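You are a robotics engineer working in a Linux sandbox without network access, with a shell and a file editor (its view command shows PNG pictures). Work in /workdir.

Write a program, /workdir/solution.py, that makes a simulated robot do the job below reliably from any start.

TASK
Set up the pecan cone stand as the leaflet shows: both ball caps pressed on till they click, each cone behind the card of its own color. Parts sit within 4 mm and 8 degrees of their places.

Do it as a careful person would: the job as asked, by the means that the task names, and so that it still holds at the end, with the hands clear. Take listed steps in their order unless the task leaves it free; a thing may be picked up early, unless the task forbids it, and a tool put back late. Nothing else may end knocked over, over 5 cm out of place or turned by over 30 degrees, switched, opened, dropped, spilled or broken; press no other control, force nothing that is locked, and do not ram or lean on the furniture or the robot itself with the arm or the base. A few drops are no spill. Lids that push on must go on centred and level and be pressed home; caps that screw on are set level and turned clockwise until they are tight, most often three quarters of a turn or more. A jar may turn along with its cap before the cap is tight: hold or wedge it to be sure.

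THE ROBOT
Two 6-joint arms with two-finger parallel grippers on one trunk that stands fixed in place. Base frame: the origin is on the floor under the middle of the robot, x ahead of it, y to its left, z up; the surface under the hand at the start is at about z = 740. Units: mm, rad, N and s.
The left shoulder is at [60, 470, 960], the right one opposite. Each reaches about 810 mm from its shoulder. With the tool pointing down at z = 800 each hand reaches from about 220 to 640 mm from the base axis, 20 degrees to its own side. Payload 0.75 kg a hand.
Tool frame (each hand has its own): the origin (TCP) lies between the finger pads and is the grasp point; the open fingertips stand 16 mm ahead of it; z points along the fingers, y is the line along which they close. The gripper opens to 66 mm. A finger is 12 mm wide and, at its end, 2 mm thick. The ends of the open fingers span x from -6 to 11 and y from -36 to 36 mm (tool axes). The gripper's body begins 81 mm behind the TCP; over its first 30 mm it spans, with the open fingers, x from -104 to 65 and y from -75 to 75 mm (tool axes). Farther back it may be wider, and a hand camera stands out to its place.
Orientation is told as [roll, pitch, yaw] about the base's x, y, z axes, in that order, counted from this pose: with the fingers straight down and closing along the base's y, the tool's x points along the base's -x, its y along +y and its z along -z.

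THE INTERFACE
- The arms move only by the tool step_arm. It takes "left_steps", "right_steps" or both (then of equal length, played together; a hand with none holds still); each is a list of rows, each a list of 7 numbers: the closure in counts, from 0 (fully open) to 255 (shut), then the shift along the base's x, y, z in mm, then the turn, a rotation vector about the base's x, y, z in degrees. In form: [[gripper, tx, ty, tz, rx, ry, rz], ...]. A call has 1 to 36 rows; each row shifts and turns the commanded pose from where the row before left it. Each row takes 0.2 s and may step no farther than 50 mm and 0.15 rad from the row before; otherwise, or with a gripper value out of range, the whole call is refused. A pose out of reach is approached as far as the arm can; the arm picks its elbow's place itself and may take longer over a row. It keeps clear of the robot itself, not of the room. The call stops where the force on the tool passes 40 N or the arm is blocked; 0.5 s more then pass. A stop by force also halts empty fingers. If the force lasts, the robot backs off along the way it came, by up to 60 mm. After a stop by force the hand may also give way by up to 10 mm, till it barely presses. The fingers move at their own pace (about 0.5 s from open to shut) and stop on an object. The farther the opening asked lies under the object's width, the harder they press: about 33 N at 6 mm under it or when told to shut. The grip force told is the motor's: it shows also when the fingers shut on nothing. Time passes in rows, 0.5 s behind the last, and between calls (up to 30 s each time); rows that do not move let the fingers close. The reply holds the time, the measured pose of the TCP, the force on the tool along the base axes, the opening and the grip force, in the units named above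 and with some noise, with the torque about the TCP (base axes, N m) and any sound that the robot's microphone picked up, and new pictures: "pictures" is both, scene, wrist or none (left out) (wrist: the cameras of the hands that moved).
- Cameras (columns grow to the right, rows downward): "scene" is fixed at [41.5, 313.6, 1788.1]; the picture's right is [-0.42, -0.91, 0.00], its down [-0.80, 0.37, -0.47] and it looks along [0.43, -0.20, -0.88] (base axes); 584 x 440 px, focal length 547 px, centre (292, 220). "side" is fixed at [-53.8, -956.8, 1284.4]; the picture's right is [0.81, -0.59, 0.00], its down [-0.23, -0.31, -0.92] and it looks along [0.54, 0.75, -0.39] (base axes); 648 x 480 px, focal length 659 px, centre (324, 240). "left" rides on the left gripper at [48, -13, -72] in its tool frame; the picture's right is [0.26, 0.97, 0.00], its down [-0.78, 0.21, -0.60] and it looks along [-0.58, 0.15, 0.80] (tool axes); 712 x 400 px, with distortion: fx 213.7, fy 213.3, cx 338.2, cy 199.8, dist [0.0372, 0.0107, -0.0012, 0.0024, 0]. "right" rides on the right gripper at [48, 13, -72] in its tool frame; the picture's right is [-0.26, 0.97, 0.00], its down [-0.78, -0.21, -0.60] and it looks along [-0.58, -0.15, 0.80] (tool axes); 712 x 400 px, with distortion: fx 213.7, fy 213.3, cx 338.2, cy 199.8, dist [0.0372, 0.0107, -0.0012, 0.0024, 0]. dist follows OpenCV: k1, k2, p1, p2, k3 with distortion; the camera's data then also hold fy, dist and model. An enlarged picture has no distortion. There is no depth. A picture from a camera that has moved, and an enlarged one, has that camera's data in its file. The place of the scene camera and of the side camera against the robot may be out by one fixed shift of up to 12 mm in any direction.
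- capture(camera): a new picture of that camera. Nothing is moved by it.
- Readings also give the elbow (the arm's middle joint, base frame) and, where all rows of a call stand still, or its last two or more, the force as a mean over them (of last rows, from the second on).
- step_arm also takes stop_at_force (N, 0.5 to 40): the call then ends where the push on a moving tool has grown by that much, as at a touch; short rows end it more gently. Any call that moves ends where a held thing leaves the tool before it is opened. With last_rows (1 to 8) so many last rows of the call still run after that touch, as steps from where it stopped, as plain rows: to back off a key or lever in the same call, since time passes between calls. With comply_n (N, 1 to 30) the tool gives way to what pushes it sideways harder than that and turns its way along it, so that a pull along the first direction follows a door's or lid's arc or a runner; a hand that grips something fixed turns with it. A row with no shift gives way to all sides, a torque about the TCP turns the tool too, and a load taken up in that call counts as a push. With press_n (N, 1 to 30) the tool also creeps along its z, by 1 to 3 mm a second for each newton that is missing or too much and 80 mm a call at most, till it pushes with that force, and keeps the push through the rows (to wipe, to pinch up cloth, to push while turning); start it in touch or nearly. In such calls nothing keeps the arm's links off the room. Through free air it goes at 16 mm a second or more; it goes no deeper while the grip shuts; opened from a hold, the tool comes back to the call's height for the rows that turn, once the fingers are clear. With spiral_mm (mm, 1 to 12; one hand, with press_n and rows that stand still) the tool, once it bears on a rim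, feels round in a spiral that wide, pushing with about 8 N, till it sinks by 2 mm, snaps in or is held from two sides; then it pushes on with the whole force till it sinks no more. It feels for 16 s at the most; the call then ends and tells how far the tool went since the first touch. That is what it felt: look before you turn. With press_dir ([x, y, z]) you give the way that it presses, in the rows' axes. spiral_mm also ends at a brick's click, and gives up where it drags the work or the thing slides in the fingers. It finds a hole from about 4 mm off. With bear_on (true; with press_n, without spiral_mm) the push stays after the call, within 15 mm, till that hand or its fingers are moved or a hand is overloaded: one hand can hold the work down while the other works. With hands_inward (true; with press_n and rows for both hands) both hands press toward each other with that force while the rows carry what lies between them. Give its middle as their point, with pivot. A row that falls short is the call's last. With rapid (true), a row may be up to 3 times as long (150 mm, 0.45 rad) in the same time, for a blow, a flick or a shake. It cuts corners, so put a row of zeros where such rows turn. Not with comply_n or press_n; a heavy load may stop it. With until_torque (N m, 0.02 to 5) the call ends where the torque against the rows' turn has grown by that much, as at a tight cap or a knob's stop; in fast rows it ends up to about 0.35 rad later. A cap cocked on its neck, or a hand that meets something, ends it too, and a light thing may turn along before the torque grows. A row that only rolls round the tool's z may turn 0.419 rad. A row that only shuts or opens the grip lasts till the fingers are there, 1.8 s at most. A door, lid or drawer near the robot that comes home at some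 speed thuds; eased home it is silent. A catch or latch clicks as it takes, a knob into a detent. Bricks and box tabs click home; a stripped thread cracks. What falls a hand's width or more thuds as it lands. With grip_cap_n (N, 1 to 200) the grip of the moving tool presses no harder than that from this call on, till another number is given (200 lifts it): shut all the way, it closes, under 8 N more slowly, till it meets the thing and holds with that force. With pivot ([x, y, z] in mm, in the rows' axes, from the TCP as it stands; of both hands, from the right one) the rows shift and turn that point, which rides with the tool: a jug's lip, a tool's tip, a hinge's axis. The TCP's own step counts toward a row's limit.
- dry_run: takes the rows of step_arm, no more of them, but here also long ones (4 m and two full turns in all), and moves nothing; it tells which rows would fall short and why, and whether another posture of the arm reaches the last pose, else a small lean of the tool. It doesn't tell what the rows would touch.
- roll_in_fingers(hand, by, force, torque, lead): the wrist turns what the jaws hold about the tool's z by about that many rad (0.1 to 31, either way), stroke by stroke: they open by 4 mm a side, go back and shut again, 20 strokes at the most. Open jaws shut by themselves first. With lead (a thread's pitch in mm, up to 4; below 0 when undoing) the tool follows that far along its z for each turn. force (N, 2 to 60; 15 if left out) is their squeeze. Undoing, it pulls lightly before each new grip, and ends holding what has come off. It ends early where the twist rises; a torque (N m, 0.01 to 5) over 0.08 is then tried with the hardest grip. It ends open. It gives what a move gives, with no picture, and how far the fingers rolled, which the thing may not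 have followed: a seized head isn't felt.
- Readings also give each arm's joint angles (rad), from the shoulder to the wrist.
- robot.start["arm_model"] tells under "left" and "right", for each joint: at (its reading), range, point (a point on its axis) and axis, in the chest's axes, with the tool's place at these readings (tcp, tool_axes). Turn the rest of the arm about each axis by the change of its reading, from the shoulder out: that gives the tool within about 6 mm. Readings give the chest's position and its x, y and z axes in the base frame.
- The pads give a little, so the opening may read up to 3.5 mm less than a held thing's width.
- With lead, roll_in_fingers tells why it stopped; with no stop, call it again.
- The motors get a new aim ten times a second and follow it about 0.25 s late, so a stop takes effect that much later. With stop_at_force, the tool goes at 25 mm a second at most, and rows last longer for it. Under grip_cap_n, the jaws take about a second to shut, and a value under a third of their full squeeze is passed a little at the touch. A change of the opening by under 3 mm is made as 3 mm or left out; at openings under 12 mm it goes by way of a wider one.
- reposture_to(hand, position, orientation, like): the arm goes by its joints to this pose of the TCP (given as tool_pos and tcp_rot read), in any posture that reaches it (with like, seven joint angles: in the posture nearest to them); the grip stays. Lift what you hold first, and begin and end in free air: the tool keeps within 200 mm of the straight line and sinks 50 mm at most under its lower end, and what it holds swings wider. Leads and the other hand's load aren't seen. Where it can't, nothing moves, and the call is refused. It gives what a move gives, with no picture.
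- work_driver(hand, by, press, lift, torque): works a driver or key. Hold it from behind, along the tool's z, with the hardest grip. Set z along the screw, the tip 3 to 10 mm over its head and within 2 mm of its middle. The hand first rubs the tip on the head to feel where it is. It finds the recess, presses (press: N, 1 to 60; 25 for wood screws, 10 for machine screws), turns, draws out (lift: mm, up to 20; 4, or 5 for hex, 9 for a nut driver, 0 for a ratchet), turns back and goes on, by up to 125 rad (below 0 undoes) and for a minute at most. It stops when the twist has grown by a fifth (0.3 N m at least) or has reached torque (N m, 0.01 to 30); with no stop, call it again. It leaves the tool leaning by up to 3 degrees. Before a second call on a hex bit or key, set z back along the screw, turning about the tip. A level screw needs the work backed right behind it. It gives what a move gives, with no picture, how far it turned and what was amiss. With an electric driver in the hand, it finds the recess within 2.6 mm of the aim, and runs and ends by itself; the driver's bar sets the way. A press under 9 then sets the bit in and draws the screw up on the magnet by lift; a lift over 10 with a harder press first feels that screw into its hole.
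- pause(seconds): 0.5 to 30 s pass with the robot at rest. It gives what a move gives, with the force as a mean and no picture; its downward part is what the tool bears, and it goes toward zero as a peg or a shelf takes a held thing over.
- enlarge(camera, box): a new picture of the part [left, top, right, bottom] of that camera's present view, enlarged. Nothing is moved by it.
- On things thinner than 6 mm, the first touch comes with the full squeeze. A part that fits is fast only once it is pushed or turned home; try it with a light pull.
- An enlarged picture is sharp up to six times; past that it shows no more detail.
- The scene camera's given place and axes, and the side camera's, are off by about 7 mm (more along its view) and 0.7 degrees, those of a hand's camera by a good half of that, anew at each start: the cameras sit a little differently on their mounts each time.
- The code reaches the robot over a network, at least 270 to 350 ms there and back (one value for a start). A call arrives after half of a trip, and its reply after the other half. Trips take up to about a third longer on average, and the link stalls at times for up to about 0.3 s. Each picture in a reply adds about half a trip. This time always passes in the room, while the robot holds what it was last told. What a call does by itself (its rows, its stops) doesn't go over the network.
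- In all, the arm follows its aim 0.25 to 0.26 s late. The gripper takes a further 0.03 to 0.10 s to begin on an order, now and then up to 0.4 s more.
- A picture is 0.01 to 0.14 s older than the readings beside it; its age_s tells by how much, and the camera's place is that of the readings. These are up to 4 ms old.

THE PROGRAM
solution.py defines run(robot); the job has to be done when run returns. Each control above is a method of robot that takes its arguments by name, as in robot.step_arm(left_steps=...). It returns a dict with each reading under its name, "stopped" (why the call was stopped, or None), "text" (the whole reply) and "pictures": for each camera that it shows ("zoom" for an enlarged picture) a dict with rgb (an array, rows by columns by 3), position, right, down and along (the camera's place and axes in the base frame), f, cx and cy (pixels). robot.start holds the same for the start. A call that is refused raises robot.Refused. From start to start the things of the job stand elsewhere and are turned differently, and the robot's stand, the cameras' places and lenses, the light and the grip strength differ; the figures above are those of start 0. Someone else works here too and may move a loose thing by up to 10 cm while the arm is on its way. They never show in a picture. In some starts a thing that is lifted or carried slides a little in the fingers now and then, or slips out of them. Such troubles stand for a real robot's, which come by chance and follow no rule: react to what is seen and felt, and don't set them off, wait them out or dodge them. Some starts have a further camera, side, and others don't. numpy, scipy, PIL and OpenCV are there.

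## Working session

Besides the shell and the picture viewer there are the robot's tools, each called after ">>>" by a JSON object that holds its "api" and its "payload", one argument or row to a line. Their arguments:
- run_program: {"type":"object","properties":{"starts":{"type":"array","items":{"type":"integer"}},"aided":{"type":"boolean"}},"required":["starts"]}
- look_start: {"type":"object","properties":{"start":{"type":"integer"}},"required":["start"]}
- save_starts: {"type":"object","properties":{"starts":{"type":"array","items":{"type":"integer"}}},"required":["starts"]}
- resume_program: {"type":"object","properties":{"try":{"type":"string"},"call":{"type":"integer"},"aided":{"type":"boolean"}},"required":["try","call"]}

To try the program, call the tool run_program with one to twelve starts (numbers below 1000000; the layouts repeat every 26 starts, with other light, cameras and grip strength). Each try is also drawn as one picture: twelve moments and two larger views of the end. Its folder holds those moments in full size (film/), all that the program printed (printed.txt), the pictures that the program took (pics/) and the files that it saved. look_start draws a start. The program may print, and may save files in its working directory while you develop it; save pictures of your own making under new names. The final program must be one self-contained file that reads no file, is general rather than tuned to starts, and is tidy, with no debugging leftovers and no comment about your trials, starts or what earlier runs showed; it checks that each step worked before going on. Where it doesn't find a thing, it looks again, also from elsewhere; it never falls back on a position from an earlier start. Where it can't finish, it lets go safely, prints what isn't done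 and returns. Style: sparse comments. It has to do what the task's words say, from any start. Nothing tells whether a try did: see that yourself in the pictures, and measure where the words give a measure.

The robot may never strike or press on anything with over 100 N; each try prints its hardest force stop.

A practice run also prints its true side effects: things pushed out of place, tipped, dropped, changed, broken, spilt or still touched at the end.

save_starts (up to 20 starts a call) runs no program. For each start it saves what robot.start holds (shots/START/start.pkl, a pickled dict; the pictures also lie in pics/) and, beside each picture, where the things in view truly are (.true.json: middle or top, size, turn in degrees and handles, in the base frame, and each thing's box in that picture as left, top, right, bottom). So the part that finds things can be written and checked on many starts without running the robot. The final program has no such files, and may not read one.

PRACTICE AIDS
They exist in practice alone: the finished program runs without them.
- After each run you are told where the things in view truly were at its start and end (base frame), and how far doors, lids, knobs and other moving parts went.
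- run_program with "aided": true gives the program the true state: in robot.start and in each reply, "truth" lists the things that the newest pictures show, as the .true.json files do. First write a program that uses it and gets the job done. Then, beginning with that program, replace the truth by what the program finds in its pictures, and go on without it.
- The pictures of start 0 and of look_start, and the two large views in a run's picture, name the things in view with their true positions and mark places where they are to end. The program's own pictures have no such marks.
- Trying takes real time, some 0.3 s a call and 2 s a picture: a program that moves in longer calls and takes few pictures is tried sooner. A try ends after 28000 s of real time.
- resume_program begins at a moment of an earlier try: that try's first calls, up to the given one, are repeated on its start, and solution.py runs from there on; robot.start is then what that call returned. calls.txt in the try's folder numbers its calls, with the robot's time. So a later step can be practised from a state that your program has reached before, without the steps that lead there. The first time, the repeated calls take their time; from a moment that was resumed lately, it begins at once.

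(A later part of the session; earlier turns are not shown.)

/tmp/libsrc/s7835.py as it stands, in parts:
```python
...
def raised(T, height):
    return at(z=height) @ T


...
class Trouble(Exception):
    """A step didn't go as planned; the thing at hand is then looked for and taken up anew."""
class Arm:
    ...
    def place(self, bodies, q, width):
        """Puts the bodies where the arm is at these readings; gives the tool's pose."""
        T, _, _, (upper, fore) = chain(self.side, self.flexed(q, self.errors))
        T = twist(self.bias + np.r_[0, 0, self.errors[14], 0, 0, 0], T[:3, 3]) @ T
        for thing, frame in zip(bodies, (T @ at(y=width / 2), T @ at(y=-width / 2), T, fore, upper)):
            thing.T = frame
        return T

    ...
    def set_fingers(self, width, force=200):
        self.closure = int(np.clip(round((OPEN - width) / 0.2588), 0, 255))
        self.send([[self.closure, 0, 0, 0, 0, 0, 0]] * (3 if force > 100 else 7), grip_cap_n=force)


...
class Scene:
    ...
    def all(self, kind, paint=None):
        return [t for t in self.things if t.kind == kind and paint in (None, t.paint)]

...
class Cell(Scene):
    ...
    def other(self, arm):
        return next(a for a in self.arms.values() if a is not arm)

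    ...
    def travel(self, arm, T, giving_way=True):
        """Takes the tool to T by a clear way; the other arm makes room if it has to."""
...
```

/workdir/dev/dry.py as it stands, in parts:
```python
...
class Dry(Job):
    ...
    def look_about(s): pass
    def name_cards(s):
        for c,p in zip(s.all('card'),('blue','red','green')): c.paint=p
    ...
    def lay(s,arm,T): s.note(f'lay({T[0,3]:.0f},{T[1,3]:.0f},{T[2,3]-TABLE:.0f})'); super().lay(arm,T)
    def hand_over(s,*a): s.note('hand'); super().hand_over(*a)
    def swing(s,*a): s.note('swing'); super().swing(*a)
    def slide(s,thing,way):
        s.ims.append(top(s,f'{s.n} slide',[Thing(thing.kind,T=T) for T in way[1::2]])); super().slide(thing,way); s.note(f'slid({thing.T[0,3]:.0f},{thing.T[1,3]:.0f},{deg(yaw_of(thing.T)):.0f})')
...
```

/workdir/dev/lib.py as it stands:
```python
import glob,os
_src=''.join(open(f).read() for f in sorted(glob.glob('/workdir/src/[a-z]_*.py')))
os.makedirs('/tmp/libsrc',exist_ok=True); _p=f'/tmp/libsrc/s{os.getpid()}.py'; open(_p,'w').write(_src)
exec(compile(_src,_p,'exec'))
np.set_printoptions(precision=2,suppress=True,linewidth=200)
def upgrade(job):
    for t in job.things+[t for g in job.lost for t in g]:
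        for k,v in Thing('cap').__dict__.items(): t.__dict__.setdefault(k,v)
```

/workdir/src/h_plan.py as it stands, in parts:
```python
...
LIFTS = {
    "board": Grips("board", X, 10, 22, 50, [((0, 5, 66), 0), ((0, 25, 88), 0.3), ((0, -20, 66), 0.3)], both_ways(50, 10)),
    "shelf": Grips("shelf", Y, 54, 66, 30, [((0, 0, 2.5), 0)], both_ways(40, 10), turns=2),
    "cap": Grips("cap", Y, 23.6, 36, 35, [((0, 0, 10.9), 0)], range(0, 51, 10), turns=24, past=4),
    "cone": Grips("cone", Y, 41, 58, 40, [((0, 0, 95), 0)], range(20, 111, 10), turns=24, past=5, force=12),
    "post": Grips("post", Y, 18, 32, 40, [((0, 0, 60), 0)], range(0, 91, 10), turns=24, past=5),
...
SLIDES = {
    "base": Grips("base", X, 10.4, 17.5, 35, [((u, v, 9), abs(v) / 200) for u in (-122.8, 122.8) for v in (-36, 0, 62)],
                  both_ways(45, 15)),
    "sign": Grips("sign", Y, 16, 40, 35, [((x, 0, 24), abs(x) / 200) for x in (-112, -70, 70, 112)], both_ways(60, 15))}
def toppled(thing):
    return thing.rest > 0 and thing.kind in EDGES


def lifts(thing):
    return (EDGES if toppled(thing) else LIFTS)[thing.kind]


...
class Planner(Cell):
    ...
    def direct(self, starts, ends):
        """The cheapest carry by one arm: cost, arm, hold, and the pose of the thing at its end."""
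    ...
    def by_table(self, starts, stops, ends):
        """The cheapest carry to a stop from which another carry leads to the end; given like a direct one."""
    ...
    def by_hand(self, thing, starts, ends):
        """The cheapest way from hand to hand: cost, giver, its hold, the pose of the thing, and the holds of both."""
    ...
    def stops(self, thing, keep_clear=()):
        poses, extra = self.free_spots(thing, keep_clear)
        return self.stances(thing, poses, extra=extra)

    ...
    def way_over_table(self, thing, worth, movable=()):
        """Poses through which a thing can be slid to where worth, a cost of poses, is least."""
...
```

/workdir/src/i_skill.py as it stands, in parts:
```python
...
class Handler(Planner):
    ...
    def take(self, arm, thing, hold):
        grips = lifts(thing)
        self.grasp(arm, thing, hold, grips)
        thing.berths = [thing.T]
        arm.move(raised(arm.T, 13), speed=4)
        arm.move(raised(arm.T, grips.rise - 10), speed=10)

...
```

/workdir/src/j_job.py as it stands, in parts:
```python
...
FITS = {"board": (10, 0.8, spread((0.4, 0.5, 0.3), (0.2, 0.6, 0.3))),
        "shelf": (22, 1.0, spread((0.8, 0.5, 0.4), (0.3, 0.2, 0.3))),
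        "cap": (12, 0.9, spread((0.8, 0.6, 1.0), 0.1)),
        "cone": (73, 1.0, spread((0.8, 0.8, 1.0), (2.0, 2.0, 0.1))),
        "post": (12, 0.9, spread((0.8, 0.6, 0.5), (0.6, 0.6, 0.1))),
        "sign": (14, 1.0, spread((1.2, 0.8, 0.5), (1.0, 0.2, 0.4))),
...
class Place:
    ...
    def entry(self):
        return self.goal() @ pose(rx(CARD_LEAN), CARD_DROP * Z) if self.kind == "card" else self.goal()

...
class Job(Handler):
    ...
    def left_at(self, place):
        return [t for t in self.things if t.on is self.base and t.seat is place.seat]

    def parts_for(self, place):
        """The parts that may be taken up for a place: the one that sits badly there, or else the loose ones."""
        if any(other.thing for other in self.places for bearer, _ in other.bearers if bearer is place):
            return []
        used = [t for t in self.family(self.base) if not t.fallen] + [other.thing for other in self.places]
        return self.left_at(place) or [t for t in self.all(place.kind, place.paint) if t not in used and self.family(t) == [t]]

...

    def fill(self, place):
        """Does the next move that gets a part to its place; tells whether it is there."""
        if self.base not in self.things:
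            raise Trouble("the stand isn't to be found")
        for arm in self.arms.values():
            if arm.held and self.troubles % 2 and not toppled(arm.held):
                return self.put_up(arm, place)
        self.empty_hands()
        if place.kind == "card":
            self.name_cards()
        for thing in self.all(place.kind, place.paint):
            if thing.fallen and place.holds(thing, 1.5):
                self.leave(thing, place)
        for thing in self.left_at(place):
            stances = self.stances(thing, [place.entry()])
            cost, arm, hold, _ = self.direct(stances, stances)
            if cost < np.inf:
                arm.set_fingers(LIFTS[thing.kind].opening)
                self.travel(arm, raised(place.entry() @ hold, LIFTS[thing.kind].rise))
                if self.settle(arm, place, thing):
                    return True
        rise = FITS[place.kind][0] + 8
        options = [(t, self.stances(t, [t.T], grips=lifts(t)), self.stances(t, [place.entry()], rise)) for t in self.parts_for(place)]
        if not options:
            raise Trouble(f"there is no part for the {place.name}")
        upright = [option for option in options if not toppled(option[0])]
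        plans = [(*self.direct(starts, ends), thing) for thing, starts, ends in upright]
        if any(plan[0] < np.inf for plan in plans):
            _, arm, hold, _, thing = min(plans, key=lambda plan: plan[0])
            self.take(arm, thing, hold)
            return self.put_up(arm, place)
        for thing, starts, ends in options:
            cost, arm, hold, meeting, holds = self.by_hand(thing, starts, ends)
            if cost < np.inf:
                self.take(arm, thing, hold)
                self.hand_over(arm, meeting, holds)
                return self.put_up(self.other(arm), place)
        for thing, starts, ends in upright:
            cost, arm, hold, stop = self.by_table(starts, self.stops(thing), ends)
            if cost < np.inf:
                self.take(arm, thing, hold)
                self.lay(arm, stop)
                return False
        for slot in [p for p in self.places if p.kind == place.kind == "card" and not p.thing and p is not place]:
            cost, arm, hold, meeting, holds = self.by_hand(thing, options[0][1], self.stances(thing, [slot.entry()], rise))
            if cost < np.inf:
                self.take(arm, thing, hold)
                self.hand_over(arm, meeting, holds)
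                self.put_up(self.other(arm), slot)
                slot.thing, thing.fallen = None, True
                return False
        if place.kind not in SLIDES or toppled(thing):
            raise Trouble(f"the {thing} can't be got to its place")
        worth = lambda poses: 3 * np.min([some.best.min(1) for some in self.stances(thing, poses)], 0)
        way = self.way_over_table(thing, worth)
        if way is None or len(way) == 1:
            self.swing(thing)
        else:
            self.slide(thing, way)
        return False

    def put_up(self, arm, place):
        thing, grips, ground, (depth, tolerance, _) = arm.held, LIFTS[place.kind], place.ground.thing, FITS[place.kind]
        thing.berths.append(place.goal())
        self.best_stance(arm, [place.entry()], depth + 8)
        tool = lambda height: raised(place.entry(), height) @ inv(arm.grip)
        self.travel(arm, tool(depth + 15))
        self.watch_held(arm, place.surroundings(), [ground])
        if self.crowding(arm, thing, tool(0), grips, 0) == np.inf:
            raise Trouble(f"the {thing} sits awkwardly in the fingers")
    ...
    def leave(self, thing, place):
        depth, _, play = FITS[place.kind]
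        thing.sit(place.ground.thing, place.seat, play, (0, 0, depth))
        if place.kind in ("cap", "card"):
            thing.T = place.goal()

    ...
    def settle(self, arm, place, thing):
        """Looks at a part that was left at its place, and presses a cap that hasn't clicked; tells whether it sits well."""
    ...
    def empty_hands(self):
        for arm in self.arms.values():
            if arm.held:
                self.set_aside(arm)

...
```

```bash
cd /workdir; cat dev/dry.py dev/hooks.py dev/t6.py dev/cfg.py dev/mk.py dev/fake.py dev/off.py
```

```text
"""dry.py layouts.. : the whole job on the kinematic fake"""
import sys,time,traceback; sys.path.insert(0,'/workdir/dev')
from lib import *; from off import *; from viz import sheet
import fake
class Dry(Job):
    def look(s,cameras,P,focus): s.pics+=len(cameras); return [1]*len(focus)
    def survey(s): return True
    def inspect(s): return True
    def snap(s,*a): s.pics+=1
    def fit(s,v,focus): return [1]*len(focus)
    def review(s,*a): return []
    def look_about(s): pass
    def name_cards(s):
        for c,p in zip(s.all('card'),('blue','red','green')): c.paint=p
    def recover(s): raise RuntimeError(traceback.format_exc())
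    def shut_on(s,arm,thing,hold,grips):
        s.robot.stop[arm.name]=grips.width; super().shut_on(arm,thing,hold,grips)
    def note(s,m): s.log.append(m)
    def grasp(s,arm,thing,hold,grips,*a):
        s.note(f'{arm.name[0].upper()}:{thing.kind}{deg(np.arccos(-(thing.T@hold)[2,2])):.0f}'); super().grasp(arm,thing,hold,grips,*a)
    def lay(s,arm,T): s.note(f'lay({T[0,3]:.0f},{T[1,3]:.0f},{T[2,3]-TABLE:.0f})'); super().lay(arm,T)
    def hand_over(s,*a): s.note('hand'); super().hand_over(*a)
    def swing(s,*a): s.note('swing'); super().swing(*a)
    def slide(s,thing,way):
        s.ims.append(top(s,f'{s.n} slide',[Thing(thing.kind,T=T) for T in way[1::2]])); super().slide(thing,way); s.note(f'slid({thing.T[0,3]:.0f},{thing.T[1,3]:.0f},{deg(yaw_of(thing.T)):.0f})')
    def put_up(s,arm,place):
        r=super().put_up(arm,place); s.note(f'>{deg(np.arccos(-arm.T[2,2])):.0f}'); return r
    def route(s,arm,goal,apart):
        r=super().route(arm,goal,apart)
        if r is None and apart<5:
            load=arm.held and (arm.held.shape,arm.grip); others=s.obstacles(arm.held)+s.other(arm).bodies
            for nm,q in (('from',arm.q),('to',goal)):
                print(nm,arm.name,q.round(2),forward(arm.side,q)[:3,3].round(0),[(o.kind,o.middle.round(0),round(x,1)) for o in others for x in [s.room(arm,q,arm.width,[o],25,load)] if x<20])
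        return r
def _push(s,*f): s.snapped=True
Arm.push=_push
_gw=grown_way
def grown_way(*a):
    t=time.time(); r=_gw(*a); c.note(f'[rrt {r and len(r)} {time.time()-t:.0f}s]'); return r
ims=[]
for n in map(int,sys.argv[1:]):
    t0=time.time(); c=scene(globals(),n,Dry); c.log=[]; c.ims=[]; c.n=n; c.pics=0
    try:
        for a in c.arms.values(): c.park(a)
        c.assemble(); res='ok'
    except Trouble as e: res='TROUBLE '+str(e)
    except Exception: res=traceback.format_exc()
    print(n,res,f'{time.time()-t0:.0f}s calls {c.robot.n} rows {c.robot.rows} pics {c.pics}\n  ',' '.join(c.log),flush=True); ims+=c.ims+[top(c,f'{n} end')]
sheet(ims,f'/tmp/dry{sys.argv[1]}.png',4)
"""development hooks: logging, overlays, checkpoints"""
import pickle,time,os,cv2,numpy as np
from logr import Log
from viz import draw,sheet
class Ctx: n=0; t0=time.time(); c0=time.process_time(); log=None
def wire(im,v,things,col,s=1):
    for t in things:
        for c in t.shape.corners:
            uv,d=v.project(c@t.T[:3,:3].T+t.T[:3,3])
            if d.min()>3:
                h=cv2.convexHull(((uv+.5)*s-.5).astype(np.float32))[:,0]; cv2.polylines(im,[np.round(h*16).astype(np.int32)],True,col,1,cv2.LINE_AA,4)
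def say(*a):
    with open('dev.txt','a') as f: print(f'[{Ctx.log.n if Ctx.log else 0}]',*a,file=f)
def install(G,robot):
    Ctx.log=robot=Log(robot); np.set_printoptions(precision=2,suppress=True,linewidth=200)
    Scene,Trace=G['Scene'],G['Trace']; fit=Scene.fit
    def fit2(self,views,focus):
        Ctx.n+=1; T0={t:t.T.copy() for t in focus}; t0=time.process_time()
        out=fit(self,views,focus); ims=[]
        for v in views:
            ims.append(draw([Trace(v,self.things,most=900)],1))
        os.makedirs('looks',exist_ok=True); sheet(ims,f'looks/{Ctx.n:03d}.jpg',len(ims))
        msg=[]
        for t,q in zip(focus,out):
            xi=G['untwist'](t.T@G['inv'](T0[t]),T0[t][:3,3]); msg.append(f'{t} {q:.2f} d{xi[:3].round(1)} {np.degrees(xi[3:]).round(1)}')
        say(f'look{Ctx.n}',','.join(f"{v.camera}{G['support']([Trace(v,self.things)]):.2f}" for v in views),' | '.join(msg),*[f'{n[0]}b{a.bias[:3].round(1)}{np.degrees(np.linalg.norm(a.bias[3:])):.2f}' for n,a in self.arms.items() if any(v.camera==n for v in views)],f'{time.process_time()-t0:.1f}s')
        return out
    Scene.fit=fit2
    return robot

class P(pickle.Pickler):
    def persistent_id(s,o):
        G=Ctx.G
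        if o is Ctx.log: return ('robot',)
        if isinstance(o,type) and G.get(o.__name__) is o and o.__module__==G['Thing'].__module__: return ('class',o.__name__)
        if isinstance(o,G['Shape']):
            for k,v in G['SHAPES'].items():
                if v is o: return ('shape',k)
class U(pickle.Unpickler):
    def persistent_load(s,p): return Ctx.log if p[0]=='robot' else Ctx.G[p[1]] if p[0]=='class' else Ctx.G['SHAPES'][p[1]]
def checkpoint(job,what=''):
    os.makedirs('ck',exist_ok=True); lenses=job.lenses
    for l in lenses.values():
        for a in ('rgb','smooth','distances','paints'): l.__dict__.pop(a,None)
    keep={k:job.__dict__.pop(k) for k in ('fill','inspect') if k in job.__dict__}
    with open(f'ck/{Ctx.log.n}.pkl','wb') as f: P(f).dump(job)
    job.__dict__.update(keep)
    r=Ctx.log.lastmove; np.save(f'ck/{Ctx.log.n}.npy',np.r_[r['left_tool_pos'],r['right_tool_pos'],r['left_tcp_rot'],r['right_tcp_rot'],r['time_s']/300])
    say('CHECKPOINT',what,f'wall {time.time()-Ctx.t0:.0f}s')
def restore(path=None):
    import glob
    if path is None:
        r=Ctx.log.start; sig=np.r_[r['left_tool_pos'],r['right_tool_pos'],r['left_tcp_rot'],r['right_tcp_rot'],r['time_s']/300]
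        d,path=min((np.linalg.norm(np.load(f)-sig),f[:-3]+'pkl') for f in glob.glob('/workdir/runs/*/ck/*.npy')); say('resume',path,d)
    Ctx.log.n=int(os.path.basename(path)[:-4])
    with open(path,'rb') as f: job=U(f).load()
    if '/022_' in path:
        for a in job.arms.values(): a.trail=np.zeros((2,6))
    G=Ctx.G
    job.__dict__.setdefault('setbacks',[])
    if not hasattr(job,'lost'):
        job.lost=[]; job.troubles=0
        for t in job.things: t.rests=G['RESTS'].get(t.kind,[(np.eye(4),360)])
        for a in job.arms.values(): a.least_width=0; a.snapped=False
    return job
def trace(G):
    """log the skills"""
    Ctx.G=G; Job,Arm=G['Job'],G['Arm']
    def wrap(cls,name,before=None,after=None):
        f=getattr(cls,name)
        def g(self,*a,**k):
            if before: say(name,before(self,*a,**k))
            r=f(self,*a,**k)
            if after: say(name,after(self,r,*a,**k))
            return r
        setattr(cls,name,g)
    lean=lambda T:f'{np.degrees(np.arccos(-T[2,2])):.0f}'
    wrap(Job,'grasp',lambda s,arm,t,h,*a:f'{arm.name} {t} at {t.T[:3,3].round(0)} lean {lean(t.T@h)}')
    wrap(Job,'recover',lambda s:'...',lambda s,r:f'lost {[str(g[0]) for g in s.lost]}')
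    wrap(Job,'review',None,lambda s,r,*a:f'{[(str(t),t.middle.round(0).tolist(),t in s.things) for t in r]}')
    wrap(G['Place'],'holds',None,lambda s,r,t,*a:f'{r} {s.name} off {(G["apply"](G["inv"](s.goal()),t.middle)-t.shape.middle).round(1)} tilt {np.degrees(G["tilt_of"](t.T)):.1f}')
    def tr(self,*a): say('TROUBLE',*a); Exception.__init__(self,*a)
    G['Trouble'].__init__=tr
    wrap(Job,'lay',lambda s,arm,T:f'{T[:3,3].round(0)}')
    wrap(Job,'put_up',lambda s,arm,p:f'{arm.name} {p.name}')
    wrap(Job,'slide',lambda s,t,way:f'{t} {len(way)} to {way[-1][:2,3].round(0)} {np.degrees(G["yaw_of"](way[-1])):.0f}')
    wrap(Arm,'set_fingers',None,lambda s,r,w,*a:f'{w} -> {s.width}')
    wrap(Arm,'push',None,lambda s,r,*f:f'{f} at {s.T[:3,3].round(1)} F {Ctx.log.last[s.name+"_contact_force"]} w {s.width} {"SNAP" if s.snapped else ""}')
    wrap(Arm,'move',None,lambda s,r,*p,**k:f'miss {s.miss(p[-1],[G["TIP"]])[0].round(1)} {np.degrees(G["rotvec"](p[-1][:3,:3]@s.T[:3,:3].T)).round(1)} z {s.T[2,3]:.1f} F {Ctx.log.last[s.name+"_contact_force"]}')
    wrap(Arm,'descend',None,lambda s,r,T,*g:f'miss {s.miss(T,[G["TIP"]])[0].round(1)} {np.degrees(G["rotvec"](T[:3,:3]@s.T[:3,:3].T)).round(1)} z {s.T[2,3]:.1f} way {s.way.round(1)}')
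import hooks,os,traceback
from hooks import say
_run=run
def run(robot):
    robot=hooks.install(globals(),robot); hooks.trace(globals())
    cfg={}; exec(open('/workdir/dev/cfg.py').read(),cfg)
    for name in ('survey','bring_base','fill','inspect'):
        def wrapped(self,*a,f=getattr(Job,name),name=name):
            r=f(self,*a); hooks.checkpoint(self,a[0].name if a else name); return r
        setattr(Job,name,wrapped)
    init=Job.__init__
    def init2(self,robot):
        init(self,robot)
        if cfg.get('ONLY'):
            every=self.places; only=[p for p in every if any(w in p.name for w in cfg['ONLY'])]; fill=self.fill
            self.fill=lambda p: fill(p) if p in only else True
            self.inspect=lambda: True
    Job.__init__=init2
    try: _run(robot)
    except Exception: say(traceback.format_exc()); print('CRASH',traceback.format_exc()[-200:])
ONLY=()
"""mk.py [test file] : builds solution.py from src (+ a development tail)"""
import glob,sys
src=''.join(open(f).read() for f in sorted(glob.glob('/workdir/src/[a-z]_*.py')))
if len(sys.argv)>1: src+='\n\nimport sys; sys.path.insert(0,"/workdir/dev")\n'+open(sys.argv[1]).read()
compile(src,'solution.py','exec'); open('/workdir/solution.py','w').write(src); print(len(src.splitlines()),'lines')
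"""a robot without physics or pictures, for trying the planner"""
import pickle,numpy as np
class Fake:
    class Refused(Exception): pass
    def __init__(s,G,start):
        s.G=G; s.start=pickle.load(open(f'/workdir/shots/{start}/start.pkl','rb')); s.r={k:v for k,v in s.start.items() if k!='pictures'}; s.aim={}; s.q={}; s.rows=0; s.n=0; s.stop={'left':0,'right':0}
        s.r.update(stopped=None,text='heard: snap')
    def put(s,h):
        G=s.G; side=G['SIDES'][h]; q=G['inverse'](side,s.aim[h]); q0=s.q.get(h,q); a=q
        for _ in range(3):
            sag=(G['levers'](side,q)*G['SAG']).sum(1); F=G['FRICTION']+G['FRICTION_GROWTH']*abs(sag); q=np.clip(q0,a-sag-F,a-sag+F)
        s.q[h]=q; T=G['forward'](side,q)
        s.r[h+'_tool_pos']=T[:3,3].copy(); s.r[h+'_tcp_rot']=G['Rotation'].from_matrix(T[:3,:3]@G['DOWN']).as_euler('xyz'); s.n+=1
        return dict(s.r)
    def reposture_to(s,hand,position,orientation,like=None):
        G=s.G; s.aim[hand]=G['pose'](G['Rotation'].from_euler('xyz',orientation).as_matrix()@G['DOWN'],position); return s.put(hand)
    def step_arm(s,left_steps=None,right_steps=None,**kw):
        G=s.G; h='left' if left_steps else 'right'
        if h not in s.aim: s.reposture_to(h,s.r[h+'_tool_pos'],s.r[h+'_tcp_rot'])
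        for x in left_steps or right_steps:
            T=s.aim[h]; s.aim[h]=G['pose'](G['rot'](np.radians(x[4:]))@T[:3,:3],T[:3,3]+x[1:4]); s.rows+=1; s.r[h+'_gripper_width']=66-x[0]*.2588 if x[0]<255 else s.stop[h]; s.put(h); s.n-=1
        return s.put(h)
"""offline scenes"""
import pickle,cv2,numpy as np
from fake import Fake
def scene(G,n,cls=None):
    S=pickle.load(open('/workdir/dev/scenes.pkl','rb'))[n]; c=(cls or G['Cell'])(Fake(G,n)); c.edge=S['edge']; c.lost=[]
    for k,p,T in S['things']:
        if k=='rack':
            g=G['stocked_rack'](); G['put'](g,T); c.things+=g
        elif k not in('board','post','card'): c.things.append(G['Thing'](k,p,T))
    c.parks={name:c.parking_places(arm)[0] for name,arm in c.arms.items()}
    return c
COL={'red':(220,30,30),'green':(0,160,0),'blue':(30,60,220),'white':(120,120,120),'dark':(60,30,0),None:(190,130,50)}
def top(c,title='',extra=(),s=.36):
    im=np.full((int(800*s),int(1180*s),3),255,np.uint8); px=lambda P:np.round(np.c_[600-P[:,1],900-P[:,0]]*s*16).astype(np.int32)
    cv2.line(im,*map(tuple,px(np.array([[c.edge,600],[c.edge,-600]]))),(0,0,0),1,cv2.LINE_AA,4)
    for y in (470,-470):
        for r in (521,625): cv2.circle(im,tuple(px(np.array([[60,y]]))[0]),int(r*s*16),(215,215,215),1,cv2.LINE_AA,4)
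    for t in list(c.things)+list(extra):
        for k in t.shape.corners:
            cv2.polylines(im,[cv2.convexHull(px(k@t.T[:3,:3].T+t.T[:3,3]))],True,COL[t.paint] if t in c.things else (200,0,200),1,cv2.LINE_AA,4)
        if t.kind=='base': cv2.line(im,*map(tuple,px(np.array([[-90,-72,0],[90,-72,0]])@t.T[:3,:3].T+t.T[:3,3])),(200,0,200),2,cv2.LINE_AA,4)
    cv2.putText(im,title,(im.shape[1]-150,16),0,.5,(0,0,0)); cv2.rectangle(im,(0,0),(im.shape[1]-1,im.shape[0]-1),(0,0,0))
    return im
```

```bash
cd /workdir; cat src/e_arm.py; sed -n 250,456p src/d_vision.py
```

```text
# ---------------------------------------------------------------- arms

UPPER, FORE, HAND, BEND = 305.94, 300.0, 199.7, 0.1974
LOW, HIGH = np.array([[-2.0, -1.5, 0.42, -2.7, 0.2, -2.98], [2.0, 1.17, 2.9, 2.7, 2.14, 2.98]])
SWEEP = np.array([550, 550, 450, 220, 220, 150])
SIDES = {"left": -1.0, "right": 1.0}
TIP, OPEN = np.array([3.5, 0.0, 16.0]), 66.0

# how far each joint trails its aim (rad): by the weights' levers, by torque (N m), by friction, which grows with the load
SAG = np.array([[0, 0, 0, 0], [-45, -35, -6.4, -0.4], [0, -32.5, -25.5, -12.8],
                [0, 0, -43.4, 5.9], [0, 0, -17.4, -2.5], [0, 0, 0, 6.8]]) / 1000
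SOFTNESS = 1 / np.array([60.0, 265, 227, 56, 150, 56])
FRICTION, FRICTION_GROWTH = np.array([2.1, 2, 3.3, 1.4, 2.5, 2.3]) / 1000, np.array([0, 0.62, 0.51, 0, 0, 0])
# how far a joint goes before its friction is taken to have turned, and before it trails steadily
REVERSAL, RUN_UP = np.array([[3, 0.7, 1.5, 4, 3, 4], [9, 8, 24, 8, 12, 8]]) / 1000

# spread of what calibration finds: joint offsets, flex of shoulder and elbow, the camera's mount, height
ERRORS = np.r_[rad([1.5, 1, 1, 3, 2, 3]), 0.01, 0.01, 4, 4, 6, rad([0.4, 0.4, 0.4]), 2]


def shoulder(side):
    return np.array([60.0, -470.0 * side, 960.0])


def chain(side, q):
    """The tool's pose, the joints' axes, a point on each, and the frames of upper arm and forearm."""
    waist = rz(side * q[0])
    upper, fore = waist @ ry(q[1] + BEND), waist @ ry(q[1] + q[2])
    rolled = fore @ rz(side * q[3])
    R = rolled @ ry(q[4]) @ rz(side * q[5])
    top = shoulder(side)
    elbow = top + upper[:, 2] * UPPER
    wrist = elbow + fore[:, 2] * FORE
    axes = np.array([side * Z, waist[:, 1], waist[:, 1], side * fore[:, 2], rolled[:, 1], side * R[:, 2]])
    points = np.array([top, top, elbow, wrist, wrist, wrist])
    return pose(R, wrist + R[:, 2] * HAND), axes, points, (pose(upper, top), pose(rolled, elbow))


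def forward(side, q):
    return chain(side, q)[0]


def jacobian(side, q, pivot):
    _, axes, points, _ = chain(side, q)
    return np.vstack([np.cross(axes, pivot - points).T, axes.T])


def inverse(side, T):
    """Joint angles for one or many poses, with the elbow up and the wrist bent forward; straight if out of reach."""
    x, y, z = np.moveaxis(T[..., :3, 3] - HAND * T[..., :3, 2] - shoulder(side), -1, 0)
    d = np.clip(np.sqrt(x * x + y * y + z * z), 100, UPPER + FORE - 0.01)
    heading, pitch = np.arctan2(y, x), np.arctan2(np.hypot(x, y), z)
    q1 = pitch - np.arccos((UPPER ** 2 + d * d - FORE ** 2) / (2 * UPPER * d)) - BEND
    pitch = pitch + np.arccos((FORE ** 2 + d * d - UPPER ** 2) / (2 * FORE * d))
    c, s, cp, sp = (f(a)[..., None] for a in (heading, pitch) for f in (np.cos, np.sin))
    ahead, across, up = c * T[..., 0, :3] + s * T[..., 1, :3], c * T[..., 1, :3] - s * T[..., 0, :3], T[..., 2, :3]
    under, along = cp * ahead - sp * up, sp * ahead + cp * up
    return np.stack([side * heading, q1, pitch - q1, side * np.arctan2(across[..., 2], under[..., 2]),
                     np.arccos(np.clip(along[..., 2], -1, 1)), side * np.arctan2(along[..., 1], -along[..., 0])], -1)


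def levers(side, q):
    """For each joint, the levers (m) of weights at elbow, wrist, along the tool and beside it."""
    T, axes, points, _ = chain(side, q)
    arms = np.array([points[2] - points[1], points[3] - points[2], 200 * T[:3, 2], 200 * T[:3, 0]])
    carried = np.arange(6)[:, None] <= [1, 2, 5, 5]
    return axes @ np.cross(Z, arms).T * carried / 1000


def body(margin, blur, *solids, pitch=6.0):
    """A thing without edges to look for, given by convex solids and the room to be kept round it."""
    shape = Shape()
    for corners in solids:
        shape.solid(corners)
    thing = Thing("body", shape=shape.bound(pitch))
    thing.margin, thing.blur = margin, blur
    return thing


def slices(*levels):
    return [(x, y, z) for xs, ys, zs in levels for x in xs for y in ys for z in zs]


def arm_bodies(side):
    """Two fingers, hand, forearm and upper arm."""
    fingers = []
    for s in (1, -1):
        tip, pad = ((-1.5, 8.5), (0, 2 * s), [16]), ((-7, 11.5), (1.5 * s, 8 * s), [0])
        neck, root = ((-21, 19), (5 * s, 22 * s), [-38]), ((-22, 26), (6 * s, 29 * s), (-52, -81))
        fingers.append(body(1.0, 1.5, slices(tip, pad, neck), slices(neck, root), pitch=3.0))
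    hand = body(4.0, 3.0, slices(((-24, 24), (-75, 75), (-108, -81))), slices(((-33, 33), (-38, 38), (-215, -95))),
                slices(((36, 64), (13 * side - 13, 13 * side + 13), (-96, -66))),
                slices(((-100, -56), (-23, 23), [-92]), ((-106, -30), (-23, 23), [-112]), ((-70, -30), (-23, 23), [-138])))
    fore = body(12.0, 8.0, slices(((-25, 25), (-25, 25), (0, 190))), slices(((-28, 28), (-38, 38), (190, 325))), pitch=15.0)
    upper = body(15.0, 10.0, slices(((-85, 30), (-40, 40), (0, 335))), pitch=25.0)
    return fingers + [hand, fore, upper]


class Trouble(Exception):
    """A step didn't go as planned; the thing at hand is then looked for and taken up anew."""


class Arm:
    """One arm. Its true pose T is its reading, put right by the calibration and by the last look."""

    def __init__(self, robot, name):
        self.robot, self.name, self.side = robot, name, SIDES[name]
        self.errors, self.bias = np.zeros(len(ERRORS)), np.zeros(6)
        self.bodies, self.ghosts = arm_bodies(self.side), arm_bodies(self.side)
        self.closure, self.snapped = 0, False
        # the thing in the fingers, its pose in the tool's frame, and the opening below which it has left them
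        self.held, self.grip, self.least_width = None, None, 0.0
        # for each joint: what it trails beyond the model when it goes back and forth, and the way it last went
        self.trail, self.way = np.zeros((2, 6)), np.zeros(6)
        self.note(robot.start)
        self.mount = inv(forward(self.side, self.q)) @ camera_pose(robot.start["pictures"][name])
        self.aim, self.aim_known = forward(self.side, self.q), False

    def note(self, reply):
        roll, pitch, yaw = reply[self.name + "_tcp_rot"]
        self.width, self.joints = reply[self.name + "_gripper_width"], list(reply[self.name + "_joint angles"])
        self.load = reply[self.name + "_contact_force"][2]
        self.stand_at(pose(rz(yaw) @ ry(pitch) @ rx(roll) @ DOWN, reply[self.name + "_tool_pos"]))

    def stand_at(self, reading):
        self.q = inverse(self.side, reading)
        self.update()

    def update(self):
        self.T = self.place(self.bodies, self.q, self.width)
        if self.held:
            self.held.T = self.T @ self.grip

    def flexed(self, q, errors):
        q = q + errors[:6]
        q[1:3] += errors[6:8] * (levers(self.side, q)[1:3, :2].sum(1) - [0.4, 0.25]) / 0.25
        return q

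    def place(self, bodies, q, width):
        """Puts the bodies where the arm is at these readings; gives the tool's pose."""
        T, _, _, (upper, fore) = chain(self.side, self.flexed(q, self.errors))
        T = twist(self.bias + np.r_[0, 0, self.errors[14], 0, 0, 0], T[:3, 3]) @ T
        for thing, frame in zip(bodies, (T @ at(y=width / 2), T @ at(y=-width / 2), T, fore, upper)):
            thing.T = frame
        return T

    def camera_on(self, T, errors):
        return T @ twist(errors[8:14], self.mount[:3, 3]) @ self.mount

    def camera_at(self, q, errors):
        return self.camera_on(at(z=errors[14]) @ forward(self.side, self.flexed(q, errors)), errors)

    def solve(self, T):
        """The readings at which the tool is truly at T, or None."""
        q = inverse(self.side, twist(-self.bias - np.r_[0, 0, self.errors[14], 0, 0, 0], T[:3, 3]) @ T)
        if q[2] < BEND + 0.05:
            return None
        q -= self.errors[:6]
        q -= self.flexed(q, self.errors) - q - self.errors[:6]
        return q if (q > LOW).all() and (q < HIGH).all() else None

    def aim_for(self, q, force=np.zeros(3)):
        torque = jacobian(self.side, q, forward(self.side, q)[:3, 3])[:3].T @ force / 1000
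        sag = (levers(self.side, q) * SAG).sum(1) + SOFTNESS * torque
        back, forth = self.trail
        return q + sag + self.way * (FRICTION + FRICTION_GROWTH * abs(sag)) + back + (forth - back) * (1 + self.way) / 2

    def play(self, aims):
        """Sends joint aims as rows of the tool's pose."""
        for first in range(0, len(aims), 36):
            rows = []
            for q in aims[first:first + 36]:
                T = forward(self.side, q)
                step = np.r_[T[:3, 3] - self.aim[:3, 3], deg(rotvec(T[:3, :3] @ self.aim[:3, :3].T))]
                step /= max(1, norm(step[:3]) / 49, norm(step[3:]) / 8.5)
                rows.append([self.closure, *step.tolist()])
                self.aim = pose(rot(rad(step[3:])) @ self.aim[:3, :3], self.aim[:3, 3] + step[:3])
            self.send(rows)

    def send(self, rows, **options):
        self.heed(self.robot.step_arm(**{self.name + "_steps": rows}, **options))

    def heed(self, reply):
        self.note(reply)
        self.snapped |= bool(re.search("heard:.*(snap|click)", reply["text"]))
        if reply["stopped"]:
            self.aim, self.aim_known = forward(self.side, self.q), False
            if "left the tool" in reply["stopped"]:
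                self.least_width = np.inf
        if self.has_dropped:
            raise Trouble(f"the {self.held} slipped out of the {self.name} hand")
        if reply["stopped"]:
            raise Trouble(f"the {self.name} arm was stopped")

    @property
    def has_dropped(self):
        return self.held is not None and self.width < self.least_width

    def reset_aim(self):
        """Tells the robot outright where to aim, since the sum of many rows drifts; in free air only."""
        if not self.aim_known:
            self.way[:] = 0
        aim = self.aim if self.aim_known else forward(self.side, self.aim_for(self.q))
        angles = Rotation.from_matrix(aim[:3, :3] @ DOWN).as_euler("xyz").tolist()
        with suppress(self.robot.Refused):
            reply = self.robot.reposture_to(hand=self.name, position=aim[:3, 3].tolist(), orientation=angles, like=self.joints)
            self.aim, self.aim_known = aim, True
            self.heed(reply)

    def follow(self, path, learn=0.0):
        """Runs through joint readings, and learns that share of what the joints still lack at the end."""
        aims, before = [], self.q
        for q in path:
            self.way = np.clip(self.way + (q - before) / REVERSAL, -1, 1)
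            aims.append(self.aim_for(q))
            before = q
        self.play(aims + aims[-1:])
        shares = learn * (0.65 + 0.35 * np.outer([-1, 1], self.way))
        self.trail = np.clip(self.trail + shares * (path[-1] - self.q), -0.012, 0.012)

    def sweep(self, route, speed=38.0):
        """Goes through joint readings, by straight lines in the joints' space."""
        path = []
        for a, b in zip(route, route[1:]):
            rows = max(norm((b - a) * SWEEP), 315 * norm(b - a)) / speed
            if rows > 0.05:
                path += [a + (b - a) * t for t in eased(rows)]
        self.follow(path or route[-1:])

    def straight(self, A, B, speed):
        """Joint readings along the line from A to B at speed mm a row, or None beyond the reach."""
        xi = untwist(B @ inv(A), A[:3, 3])
        path = [self.solve(between(A, B, t)) for t in eased(max(norm(xi[:3]), 300 * norm(xi[3:])) / speed)]
        if any(q is None for q in path) or abs(np.diff([path[0]] + path, axis=0)).max() > 1:
            return None
        return path

    def move(self, *poses, speed=15.0):
        paths = [self.straight(A, B, speed) for A, B in zip((self.T,) + poses, poses)]
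        if None in paths:
            raise Trouble(f"out of the {self.name} arm's reach")
        self.follow(sum(paths, []))

    def descend(self, T, onward, learn):
        """Comes down to T in free air. Each joint takes a run-up, so that its friction is as on the way onward."""
        goals = [self.solve(goal) for goal in (raised(self.T, 5), raised(T, 11), T, raised(T, -onward))]
        if any(q is None for q in goals):
            raise Trouble(f"out of the {self.name} arm's reach")
        up, top, q, end = goals
        way = np.where(end - q > -0.2 * REVERSAL, 1, -1)
        top = q - way * np.maximum(way * (q - top), RUN_UP)
        there = [up + (top - up) * t for t in eased(norm((top - up) * SWEEP) / 14 + 0.01)]
        self.follow([up] + there + [top + (q - top) * t for t in (0, 0, 0.3, 0.6, 0.85, 1)], learn)

    def push(self, *forces):
        """Bears down where the tool stands, with one force (N) after the other."""
        self.way = np.sign(np.linalg.solve(jacobian(self.side, self.q, self.T[:3, 3]), -np.eye(6)[2])) * [0, 1, 1, 0, 0, 0]
        self.play([self.aim_for(self.q, -force * Z) for force in forces])

    def hold(self, thing, grip):
        """Takes it that the thing sits in the fingers at grip, but may have slid along the pads."""
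        self.held, self.grip, tool = thing, grip, inv(grip)
        thing.sit(self, grip, spread((1.0, 0.4, 1.0), (0.7, 1.5, 0.5), tool[:3, :3]), apply(tool, TIP))
        self.update()

    def miss(self, T, points):
        """How far points that ride with the tool are from where they would be with the tool at T."""
        return apply(T, points) - apply(self.T, points)

    def set_fingers(self, width, force=200):
        self.closure = int(np.clip(round((OPEN - width) / 0.2588), 0, 255))
        self.send([[self.closure, 0, 0, 0, 0, 0, 0]] * (3 if force > 100 else 7), grip_cap_n=force)


def eased(rows):
    """Shares of a way of so many full rows, with a gentle start and end."""
    n = int(np.ceil(rows)) + (2 if rows > 1 else 0)
    steps = np.minimum(np.minimum(np.arange(n) + 1, n - np.arange(n) - 0.3) / 2.2, 1) if n > 1 else np.ones(1)
    return np.cumsum(steps) / steps.sum()

    def motion(self, trace):
        rounded = np.array([t.kind in ("cap", "cone", "post") for t in trace.things])[trace.owner]
        return (0.5 * (trace.view is self.view) * rounded * trace.view.f / trace.depth)[:, None]


def refine(traces, freedoms, reaches=(4, 3, 2, 2)):
    """Moves the freedoms till the edges fit; gives the covariance that is left."""
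    traces = [t for t in traces if len(t)]
    cuts = np.cumsum([len(f.z) for f in freedoms])
    H = np.eye(cuts[-1])
    for reach in reaches if traces else ():
        J, r, w = [], [], []
        for trace in traces:
            trace.update()
            offset, clear = trace.measure(reach)
            J.append(np.hstack([f.motion(trace) for f in freedoms]))
            r.append(offset)
            w.append(clear)
        J, r, w = np.vstack(J), np.concatenate(r), np.concatenate(w)
        z = np.concatenate([f.z for f in freedoms])
        step = np.zeros(len(z))
        for scale in (reach * 0.6, reach * 0.4, reach * 0.3):
            weight = w / (1 + ((r - J @ step) / scale) ** 2) ** 2
            H = (J.T * weight) @ J + np.eye(len(z))
            step = np.linalg.solve(H, J.T @ (weight * r) - z)
        for f, part in zip(freedoms, np.split(z + step, cuts[:-1])):
            f.set(part)
    for trace in traces:
        trace.update()
    return np.linalg.inv(H)


def search(traces, freedom, tries=900, scale=1):
    """Finds the best fit within so many times the freedom's spread, by a swarm of guesses that narrows down."""
    traces = [t for t in traces if len(t) and freedom.moves(t).any()]
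    if not traces:
        return
    total = sum(np.sqrt(np.count_nonzero(freedom.moves(t))) for t in traces)
    now = twist(freedom.L @ freedom.z, freedom.pivot)
    sets, J = [], []
    for t in traces:
        t.update()
        pick = np.flatnonzero(freedom.moves(t))
        pick = pick[np.linspace(0, len(pick) - 1, min(len(pick), 1 + int(160 * np.sqrt(len(pick)) / total))).astype(int)]
        sets.append((t.view, t.P[pick], t.bins()[pick]))
        J.append(freedom.motion(t)[pick])
    J = np.vstack(J)
    gain, axes = np.linalg.eigh(J.T @ J / len(J))
    gain = np.sqrt(np.maximum(gain, 1e-12))

    def score(zs, width):
        xi = zs @ freedom.L.T
        R, shift = Rotation.from_rotvec(xi[:, 3:]).as_matrix(), xi[:, None, :3]
        fit = 0
        for view, P, bins in sets:
            if view in freedom.members:
                Q = apply(now, (P - freedom.pivot - shift) @ R + freedom.pivot)
            else:
                Q = (apply(inv(now), P) - freedom.pivot) @ R.transpose(0, 2, 1) + shift + freedom.pivot
            fit = fit + view.closeness(Q, bins, width).sum(1)
        return fit / len(J) - 0.004 * (zs * zs).sum(1) / scale ** 2

    rng = np.random.default_rng(1)
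    zs = np.vstack([freedom.z, freedom.z + scale * rng.normal(size=(2 * tries, len(gain)))])
    width = max(scale * gain.max() / 3.5, 2.0)
    while True:
        best = zs[np.argsort(-score(zs, width))[:tries // 30]]
        if width < 1.6:
            break
        jitter = rng.normal(size=(30 * len(best), len(gain))) * np.minimum(0.6 * width / gain, 0.5 * scale) @ axes.T
        zs = np.vstack([best, np.repeat(best, 30, 0) + jitter])
        width *= 0.7
    freedom.set(best[0])


def put(group, T):
    """Moves things together, so that the first comes to T."""
    M = T @ inv(group[0].T)
    for thing in group:
        thing.T = squared_up(M @ thing.T)


def within(trace, thing):
    """Rows and columns of the pixels just within the traced edges of a thing."""
    inset = np.maximum(0.2 * thing.shape.box_half.min() * trace.view.f / trace.depth, 2.5)[:, None]
    own = (trace.owner == trace.things.index(thing)) & ((trace.rows[:, 2] < CONE_RIM - 0.1) | (thing.kind != "cone"))
    u, v = (trace.uv + inset * trace.across + 0.5)[own].astype(int).T
    return np.clip(v, 0, trace.view.h - 1), np.clip(u, 0, trace.view.w - 1)


def paint_share(traces, thing):
    """How much of what lies just within the thing's edges has its colour."""
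    shares = [t.view.painted(thing.paint)[within(t, thing)] for t in traces if len(t) and thing in t.things]
    shares = np.concatenate(shares + [np.zeros(0)])
    return float((shares.sum() + 1) / (len(shares) + 2))


def quality(traces, thing):
    """How sure it is, from 0 to 1, that the thing and those traced with it lie where they are put."""
    if thing.paint in (None, "white") or thing.kind == "card":
        return support(traces)
    return support(traces) * min(1, paint_share(traces, thing) / 0.55)


def likely_places(view, group, rest, period, centre, size, others):
    """Poses on the table at which the edges of a group of things might lie, the likeliest first."""
    root = group[0]
    step = 3 if root.shape.radius < 80 else 6
    grid = np.mgrid[-size[0]:size[0] + 1:step, -size[1]:size[1] + 1:step].transpose(1, 2, 0) + centre[:2]
    covered = view.covered([t for t in others if not (root.fallen and t.kind in FLOORS)])
    height = TABLE + apply(rest, root.shape.middle)[2]
    v, u, shown = view.pixels(np.dstack([grid, np.full(grid.shape[:2], height)]))
    if root.paint:
        shown &= cv2.blur((view.painted(root.paint) & ~covered).astype(np.float32), (5, 5))[v, u] > 0.3
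    if not shown.any():
        return []
    centre = grid[shown].mean(0)
    rows, cols = (np.flatnonzero(shown.any(axis)) for axis in (1, 0))
    grid, shown = (a[rows[0]:rows[-1] + 1, cols[0]:cols[-1] + 1] for a in (grid, shown))
    width = 0.7 * step * view.f / norm(np.r_[centre, TABLE] - view.eye)
    near = (255 / (1 + (np.arange(256) / (2 * width)) ** 2)).astype(np.uint8)[view.distances]
    near[:, covered] = 64
    K = np.array([[view.f, 0, view.c[0]], [0, view.f, view.c[1]], [0, 0, 1]]) @ view.T[:3, :3].T
    onto_grid = step * K[:, [1, 0, 2]]
    yaws = rad(np.arange(0, period, 5))
    fits = np.zeros((len(yaws),) + shown.shape, np.float32)
    for fit, yaw in zip(fits, yaws):
        put(group, at(*centre, TABLE, yaw) @ rest)
        trace = Trace(view, group, None, pitch=3, most=70)
        for P, k in zip(trace.P + np.r_[grid[0, 0] - centre, 0] - view.eye, trace.bins()):
            onto_grid[:, 2] = K @ P
            fit += cv2.warpPerspective(near[k], onto_grid, shown.shape[::-1],
                                       flags=cv2.WARP_INVERSE_MAP | cv2.INTER_NEAREST, borderValue=64)
        fit *= shown / (255 * max(len(trace), 1))
    places = []
    while len(places) < 7 and fits.max() > 0.36:
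        i, *cell = np.unravel_index(fits.argmax(), fits.shape)
        places.append(at(*grid[tuple(cell)], TABLE, yaws[i]) @ rest)
        fits[(abs(wrap(yaws - yaws[i])) < 0.4)[:, None, None] & (norm(grid - grid[tuple(cell)], axis=2) < 18)] = 0
    return places


def rate(views, group, T, others):
    """Fits a group of things to the views, starting from the pose T; gives how sure that is, and the pose."""
    put(group, T)
    root, before = group[0], [view.T for view in views]
    freedoms = [Freedom(group, spread(4, 4) if root.fallen else sliding(5, 4), root.middle)]
    if root.fallen:
        search([Trace(view, group, others) for view in views], freedoms[0], 450)
    for view in views:
        ray = turn_onto(Z, unit(root.middle - view.eye))
        freedoms.append(Freedom([view], spread((0.7, 0.7, view.doubt[0]), view.doubt[1], ray), root.middle))
    for reaches in ((6, 4, 3), (3, 2)):
        traces = [Trace(view, group, others, most=150) for view in views]
        refine(traces, freedoms, reaches)
    sure = quality(traces, root) * min(1, 0.45 + share_shown(views, group, others))
    for view, T in zip(views, before):
        view.T = T
    return sure, root.T


def share_shown(views, group, others):
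    """How much of a group of things the best of the views shows."""
    count = lambda view, screens: len(Trace(view, group, screens, most=9999))
    return max(count(view, others) / max(count(view, None), 20) for view in views)


def overlaps(a, b):
    cores = (apply(inv(other.T) @ one.T, 0.6 * one.shape.wires + 0.4 * one.shape.middle) for one, other in ((a, b), (b, a)))
    return any(depth_in(other.shape, core).max() > 1 for other, core in zip((b, a), cores))


def upside_down(view, thing):
    """Whether the print on a card or sign that lies flat runs the other way than its pose has it."""
    x, z = np.mgrid[BLANKS[thing.kind]].reshape(2, -1)
    patch = np.c_[x, 0 * x + thing.shape.box_half[1], z]
    mirrored = thing.shape.middle + (patch - thing.shape.middle) * [-1, 1, -1]
    here, there = (tone(view.smooth[view.pixels(apply(thing.T, P))[:2]])[:, 0].std() for P in (patch, mirrored))
    return here > there


def levels(thing, centre, size, others):
    """The heights over the table at which a thing may lie in an area."""
    near = [t for t in others if t.kind in FLOORS and norm((t.middle - centre)[:2]) < norm(size) + 60]
    return sorted({0, *(round(t.T[2, 3] - TABLE + FLOORS[t.kind]) for t in near * thing.fallen)})


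def detect(views, group, centre, size, others):
    """The best fit of a group of things that rests somewhere in an area of the table: how sure it is, and the pose."""
    root, before, centre = group[0], group[0].T, np.array(centre, float)
    places = ((view, T) for view in views[:1 if root.fallen else None] for level in levels(root, centre, size, others)
              for rest, period in RESTS[root.kind][:None if root.fallen else 1]
              for T in likely_places(view, group, raised(rest, level), period, centre, size, others))
    berths = [rate(views, group, T, others) for T in root.berths * root.fallen]
    best = max([(0.0, before), *berths], key=lambda fit: fit[0])
    apart = lambda: not any(overlaps(root, other) for other in others)
    for view, T in places:
        if best[0] > 0.88:
            break
        sure, T = rate([view], group, T, others)
        if sure > max(0.55, best[0] - 0.05) and apart():
            sure, T = rate(views, group, T, others)
            if sure > best[0] and apart():
                best = sure, T
    put(group, before)
    return best
```

```bash
cd /workdir; cat dev/ed.py; cat > /tmp/e1.py <<'EOF'
import sys; sys.path.insert(0,'/workdir/dev')
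from ed import *
s=open('/workdir/src/j_job.py').read()
a=s.index('    def fill(self, place):'); b=s.index('    def put_up(self, arm, place):')
new='''    def fill(self, place):
        """Does the next move that gets a part to its place; tells whether it is there."""
        if self.base not in self.things:
            raise Trouble("the stand isn't to be found")
        for arm in self.arms.values():
            if arm.held and self.troubles % 2 and not toppled(arm.held):
                return self.put_up(arm, place)
        self.empty_hands()
        if place.kind == "card":
            self.name_cards()
        return self.already_there(place) or self.fetch(place)

    def already_there(self, place):
        """Has a close look at what was left at a place or fell into it; tells whether that sits well."""
        for thing in self.all(place.kind, place.paint):
            if thing.fallen and place.holds(thing, 1.5):
                self.leave(thing, place)
        for thing in self.left_at(place):
            stances = self.stances(thing, [place.entry()])
            cost, arm, hold, _ = self.direct(stances, stances)
            if cost < np.inf:
                arm.set_fingers(LIFTS[thing.kind].opening)
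                self.travel(arm, raised(place.entry() @ hold, LIFTS[thing.kind].rise))
                if self.settle(arm, place, thing):
                    return True
        return False

    def fetch(self, place):
        """Carries a part to its place in one hand or from hand to hand, or else gets it to where that can be done."""
        ends_at = lambda thing, place: self.stances(thing, [place.entry()], FITS[place.kind][0] + 8)
        options = [(t, self.stances(t, [t.T], grips=lifts(t)), ends_at(t, place)) for t in self.parts_for(place)]
        if not options:
            raise Trouble(f"there is no part for the {place.name}")
        upright = [option for option in options if not toppled(option[0])]
        plans = [(*self.direct(starts, ends), thing) for thing, starts, ends in upright]
        if any(plan[0] < np.inf for plan in plans):
            _, arm, hold, _, thing = min(plans, key=lambda plan: plan[0])
            self.take(arm, thing, hold)
            return self.put_up(arm, place)
        for option in options:
            if taker := self.pass_on(*option):
                return self.put_up(taker, place)
        for thing, starts, ends in upright:
            cost, arm, hold, stop = self.by_table(starts, self.stops(thing), ends)
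            if cost < np.inf:
                self.take(arm, thing, hold)
                self.lay(arm, stop)
                return False
        thing, starts, _ = options[-1]
        if thing.kind == "card" and toppled(thing):
            for slot in [p for p in self.places if p.kind == "card" and not p.thing]:
                if taker := self.pass_on(thing, starts, ends_at(thing, slot)):
                    self.put_up(taker, slot)
                    slot.thing, thing.fallen = None, True
                    return False
        if thing.kind not in SLIDES or toppled(thing):
            raise Trouble(f"the {thing} can't be got to its place")
        worth = lambda poses: 3 * np.min([some.best.min(1) for some in self.stances(thing, poses)], 0)
        way = self.way_over_table(thing, worth)
        if way is None or len(way) == 1:
            self.swing(thing)
        else:
            self.slide(thing, way)
        return False

    def pass_on(self, thing, starts, ends):
        """Takes a thing up and hands it to the other arm, if that gets it to its end; gives that arm."""
        cost, arm, hold, meeting, holds = self.by_hand(thing, starts, ends)
        if cost == np.inf:
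            return None
        self.take(arm, thing, hold)
        self.hand_over(arm, meeting, holds)
        return self.other(arm)

'''
open('/workdir/src/j_job.py','w').write(s[:a]+new+s[b:])
s=open('/workdir/dev/dry.py').read()
s=s.replace("def look_about(s): pass","def look_about(s,*a): pass")
open('/workdir/dev/dry.py','w').write(s)
EOF
python3 /tmp/e1.py; export OMP_NUM_THREADS=1; (python3 dev/dry.py 3 > /tmp/d3.txt 2>&1 &) ; python3 dev/dry.py 8 2>&1 | cut -c1-900; sleep 15; cut -c1-900 /tmp/d3.txt
```

```text
def sub(f,a,b,n=1):
    p=f if f.startswith('/') else '/workdir/src/'+f; s=open(p).read(); assert s.count(a)>=1,(f,a)
    if n==1: assert s.count(a)==1,(f,a,s.count(a))
    open(p,'w').write(s.replace(a,b))
def cut(f,a,b,new):
    """replaces from the text a up to (not including) the text b"""
    p=f if f.startswith('/') else '/workdir/src/'+f; s=open(p).read(); assert s.count(a)==1,(f,a,s.count(a)); i=s.index(a); j=s.index(b,i+1) if b else len(s)
    open(p,'w').write(s[:i]+new+s[j:])
8 ok 56s calls 375 rows 3214 pics 275
   L:shelf10 lay(271,308,0) L:shelf20 lay(260,308,10) L:base0 slid(396,7,-36) R:board20 >20 R:board20 >20 L:shelf10 >10 L:shelf10 >10 R:cap10 >10 R:cap10 >10 L:cone29 >50 L:cone29 >50 L:cone29 >50 R:post30 >30 R:post30 >30 R:sign30 hand >30 L:cone1 >80 L:cone9 >70 L:cone17 >70 R:card20 >24 R:card10 >16 R:card20 >24
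3 ok 56s calls 392 rows 3610 pics 284
   L:shelf10 lay(271,330,0) L:shelf10 lay(282,330,10) L:base30 slid(522,54,-109) L:base15 slid(387,24,-19) R:board30 >30 R:board10 >10 L:shelf10 >10 L:shelf10 >10 R:cap0 >0 R:cap20 >20 L:cone29 >50 L:cone29 >50 L:cone29 >50 R:post30 >30 R:post40 >40 R:sign30 hand >30 L:cone1 >80 L:cone9 >70 L:cone17 >70 R:card20 >24 R:card10 >16 R:card20 >24
```

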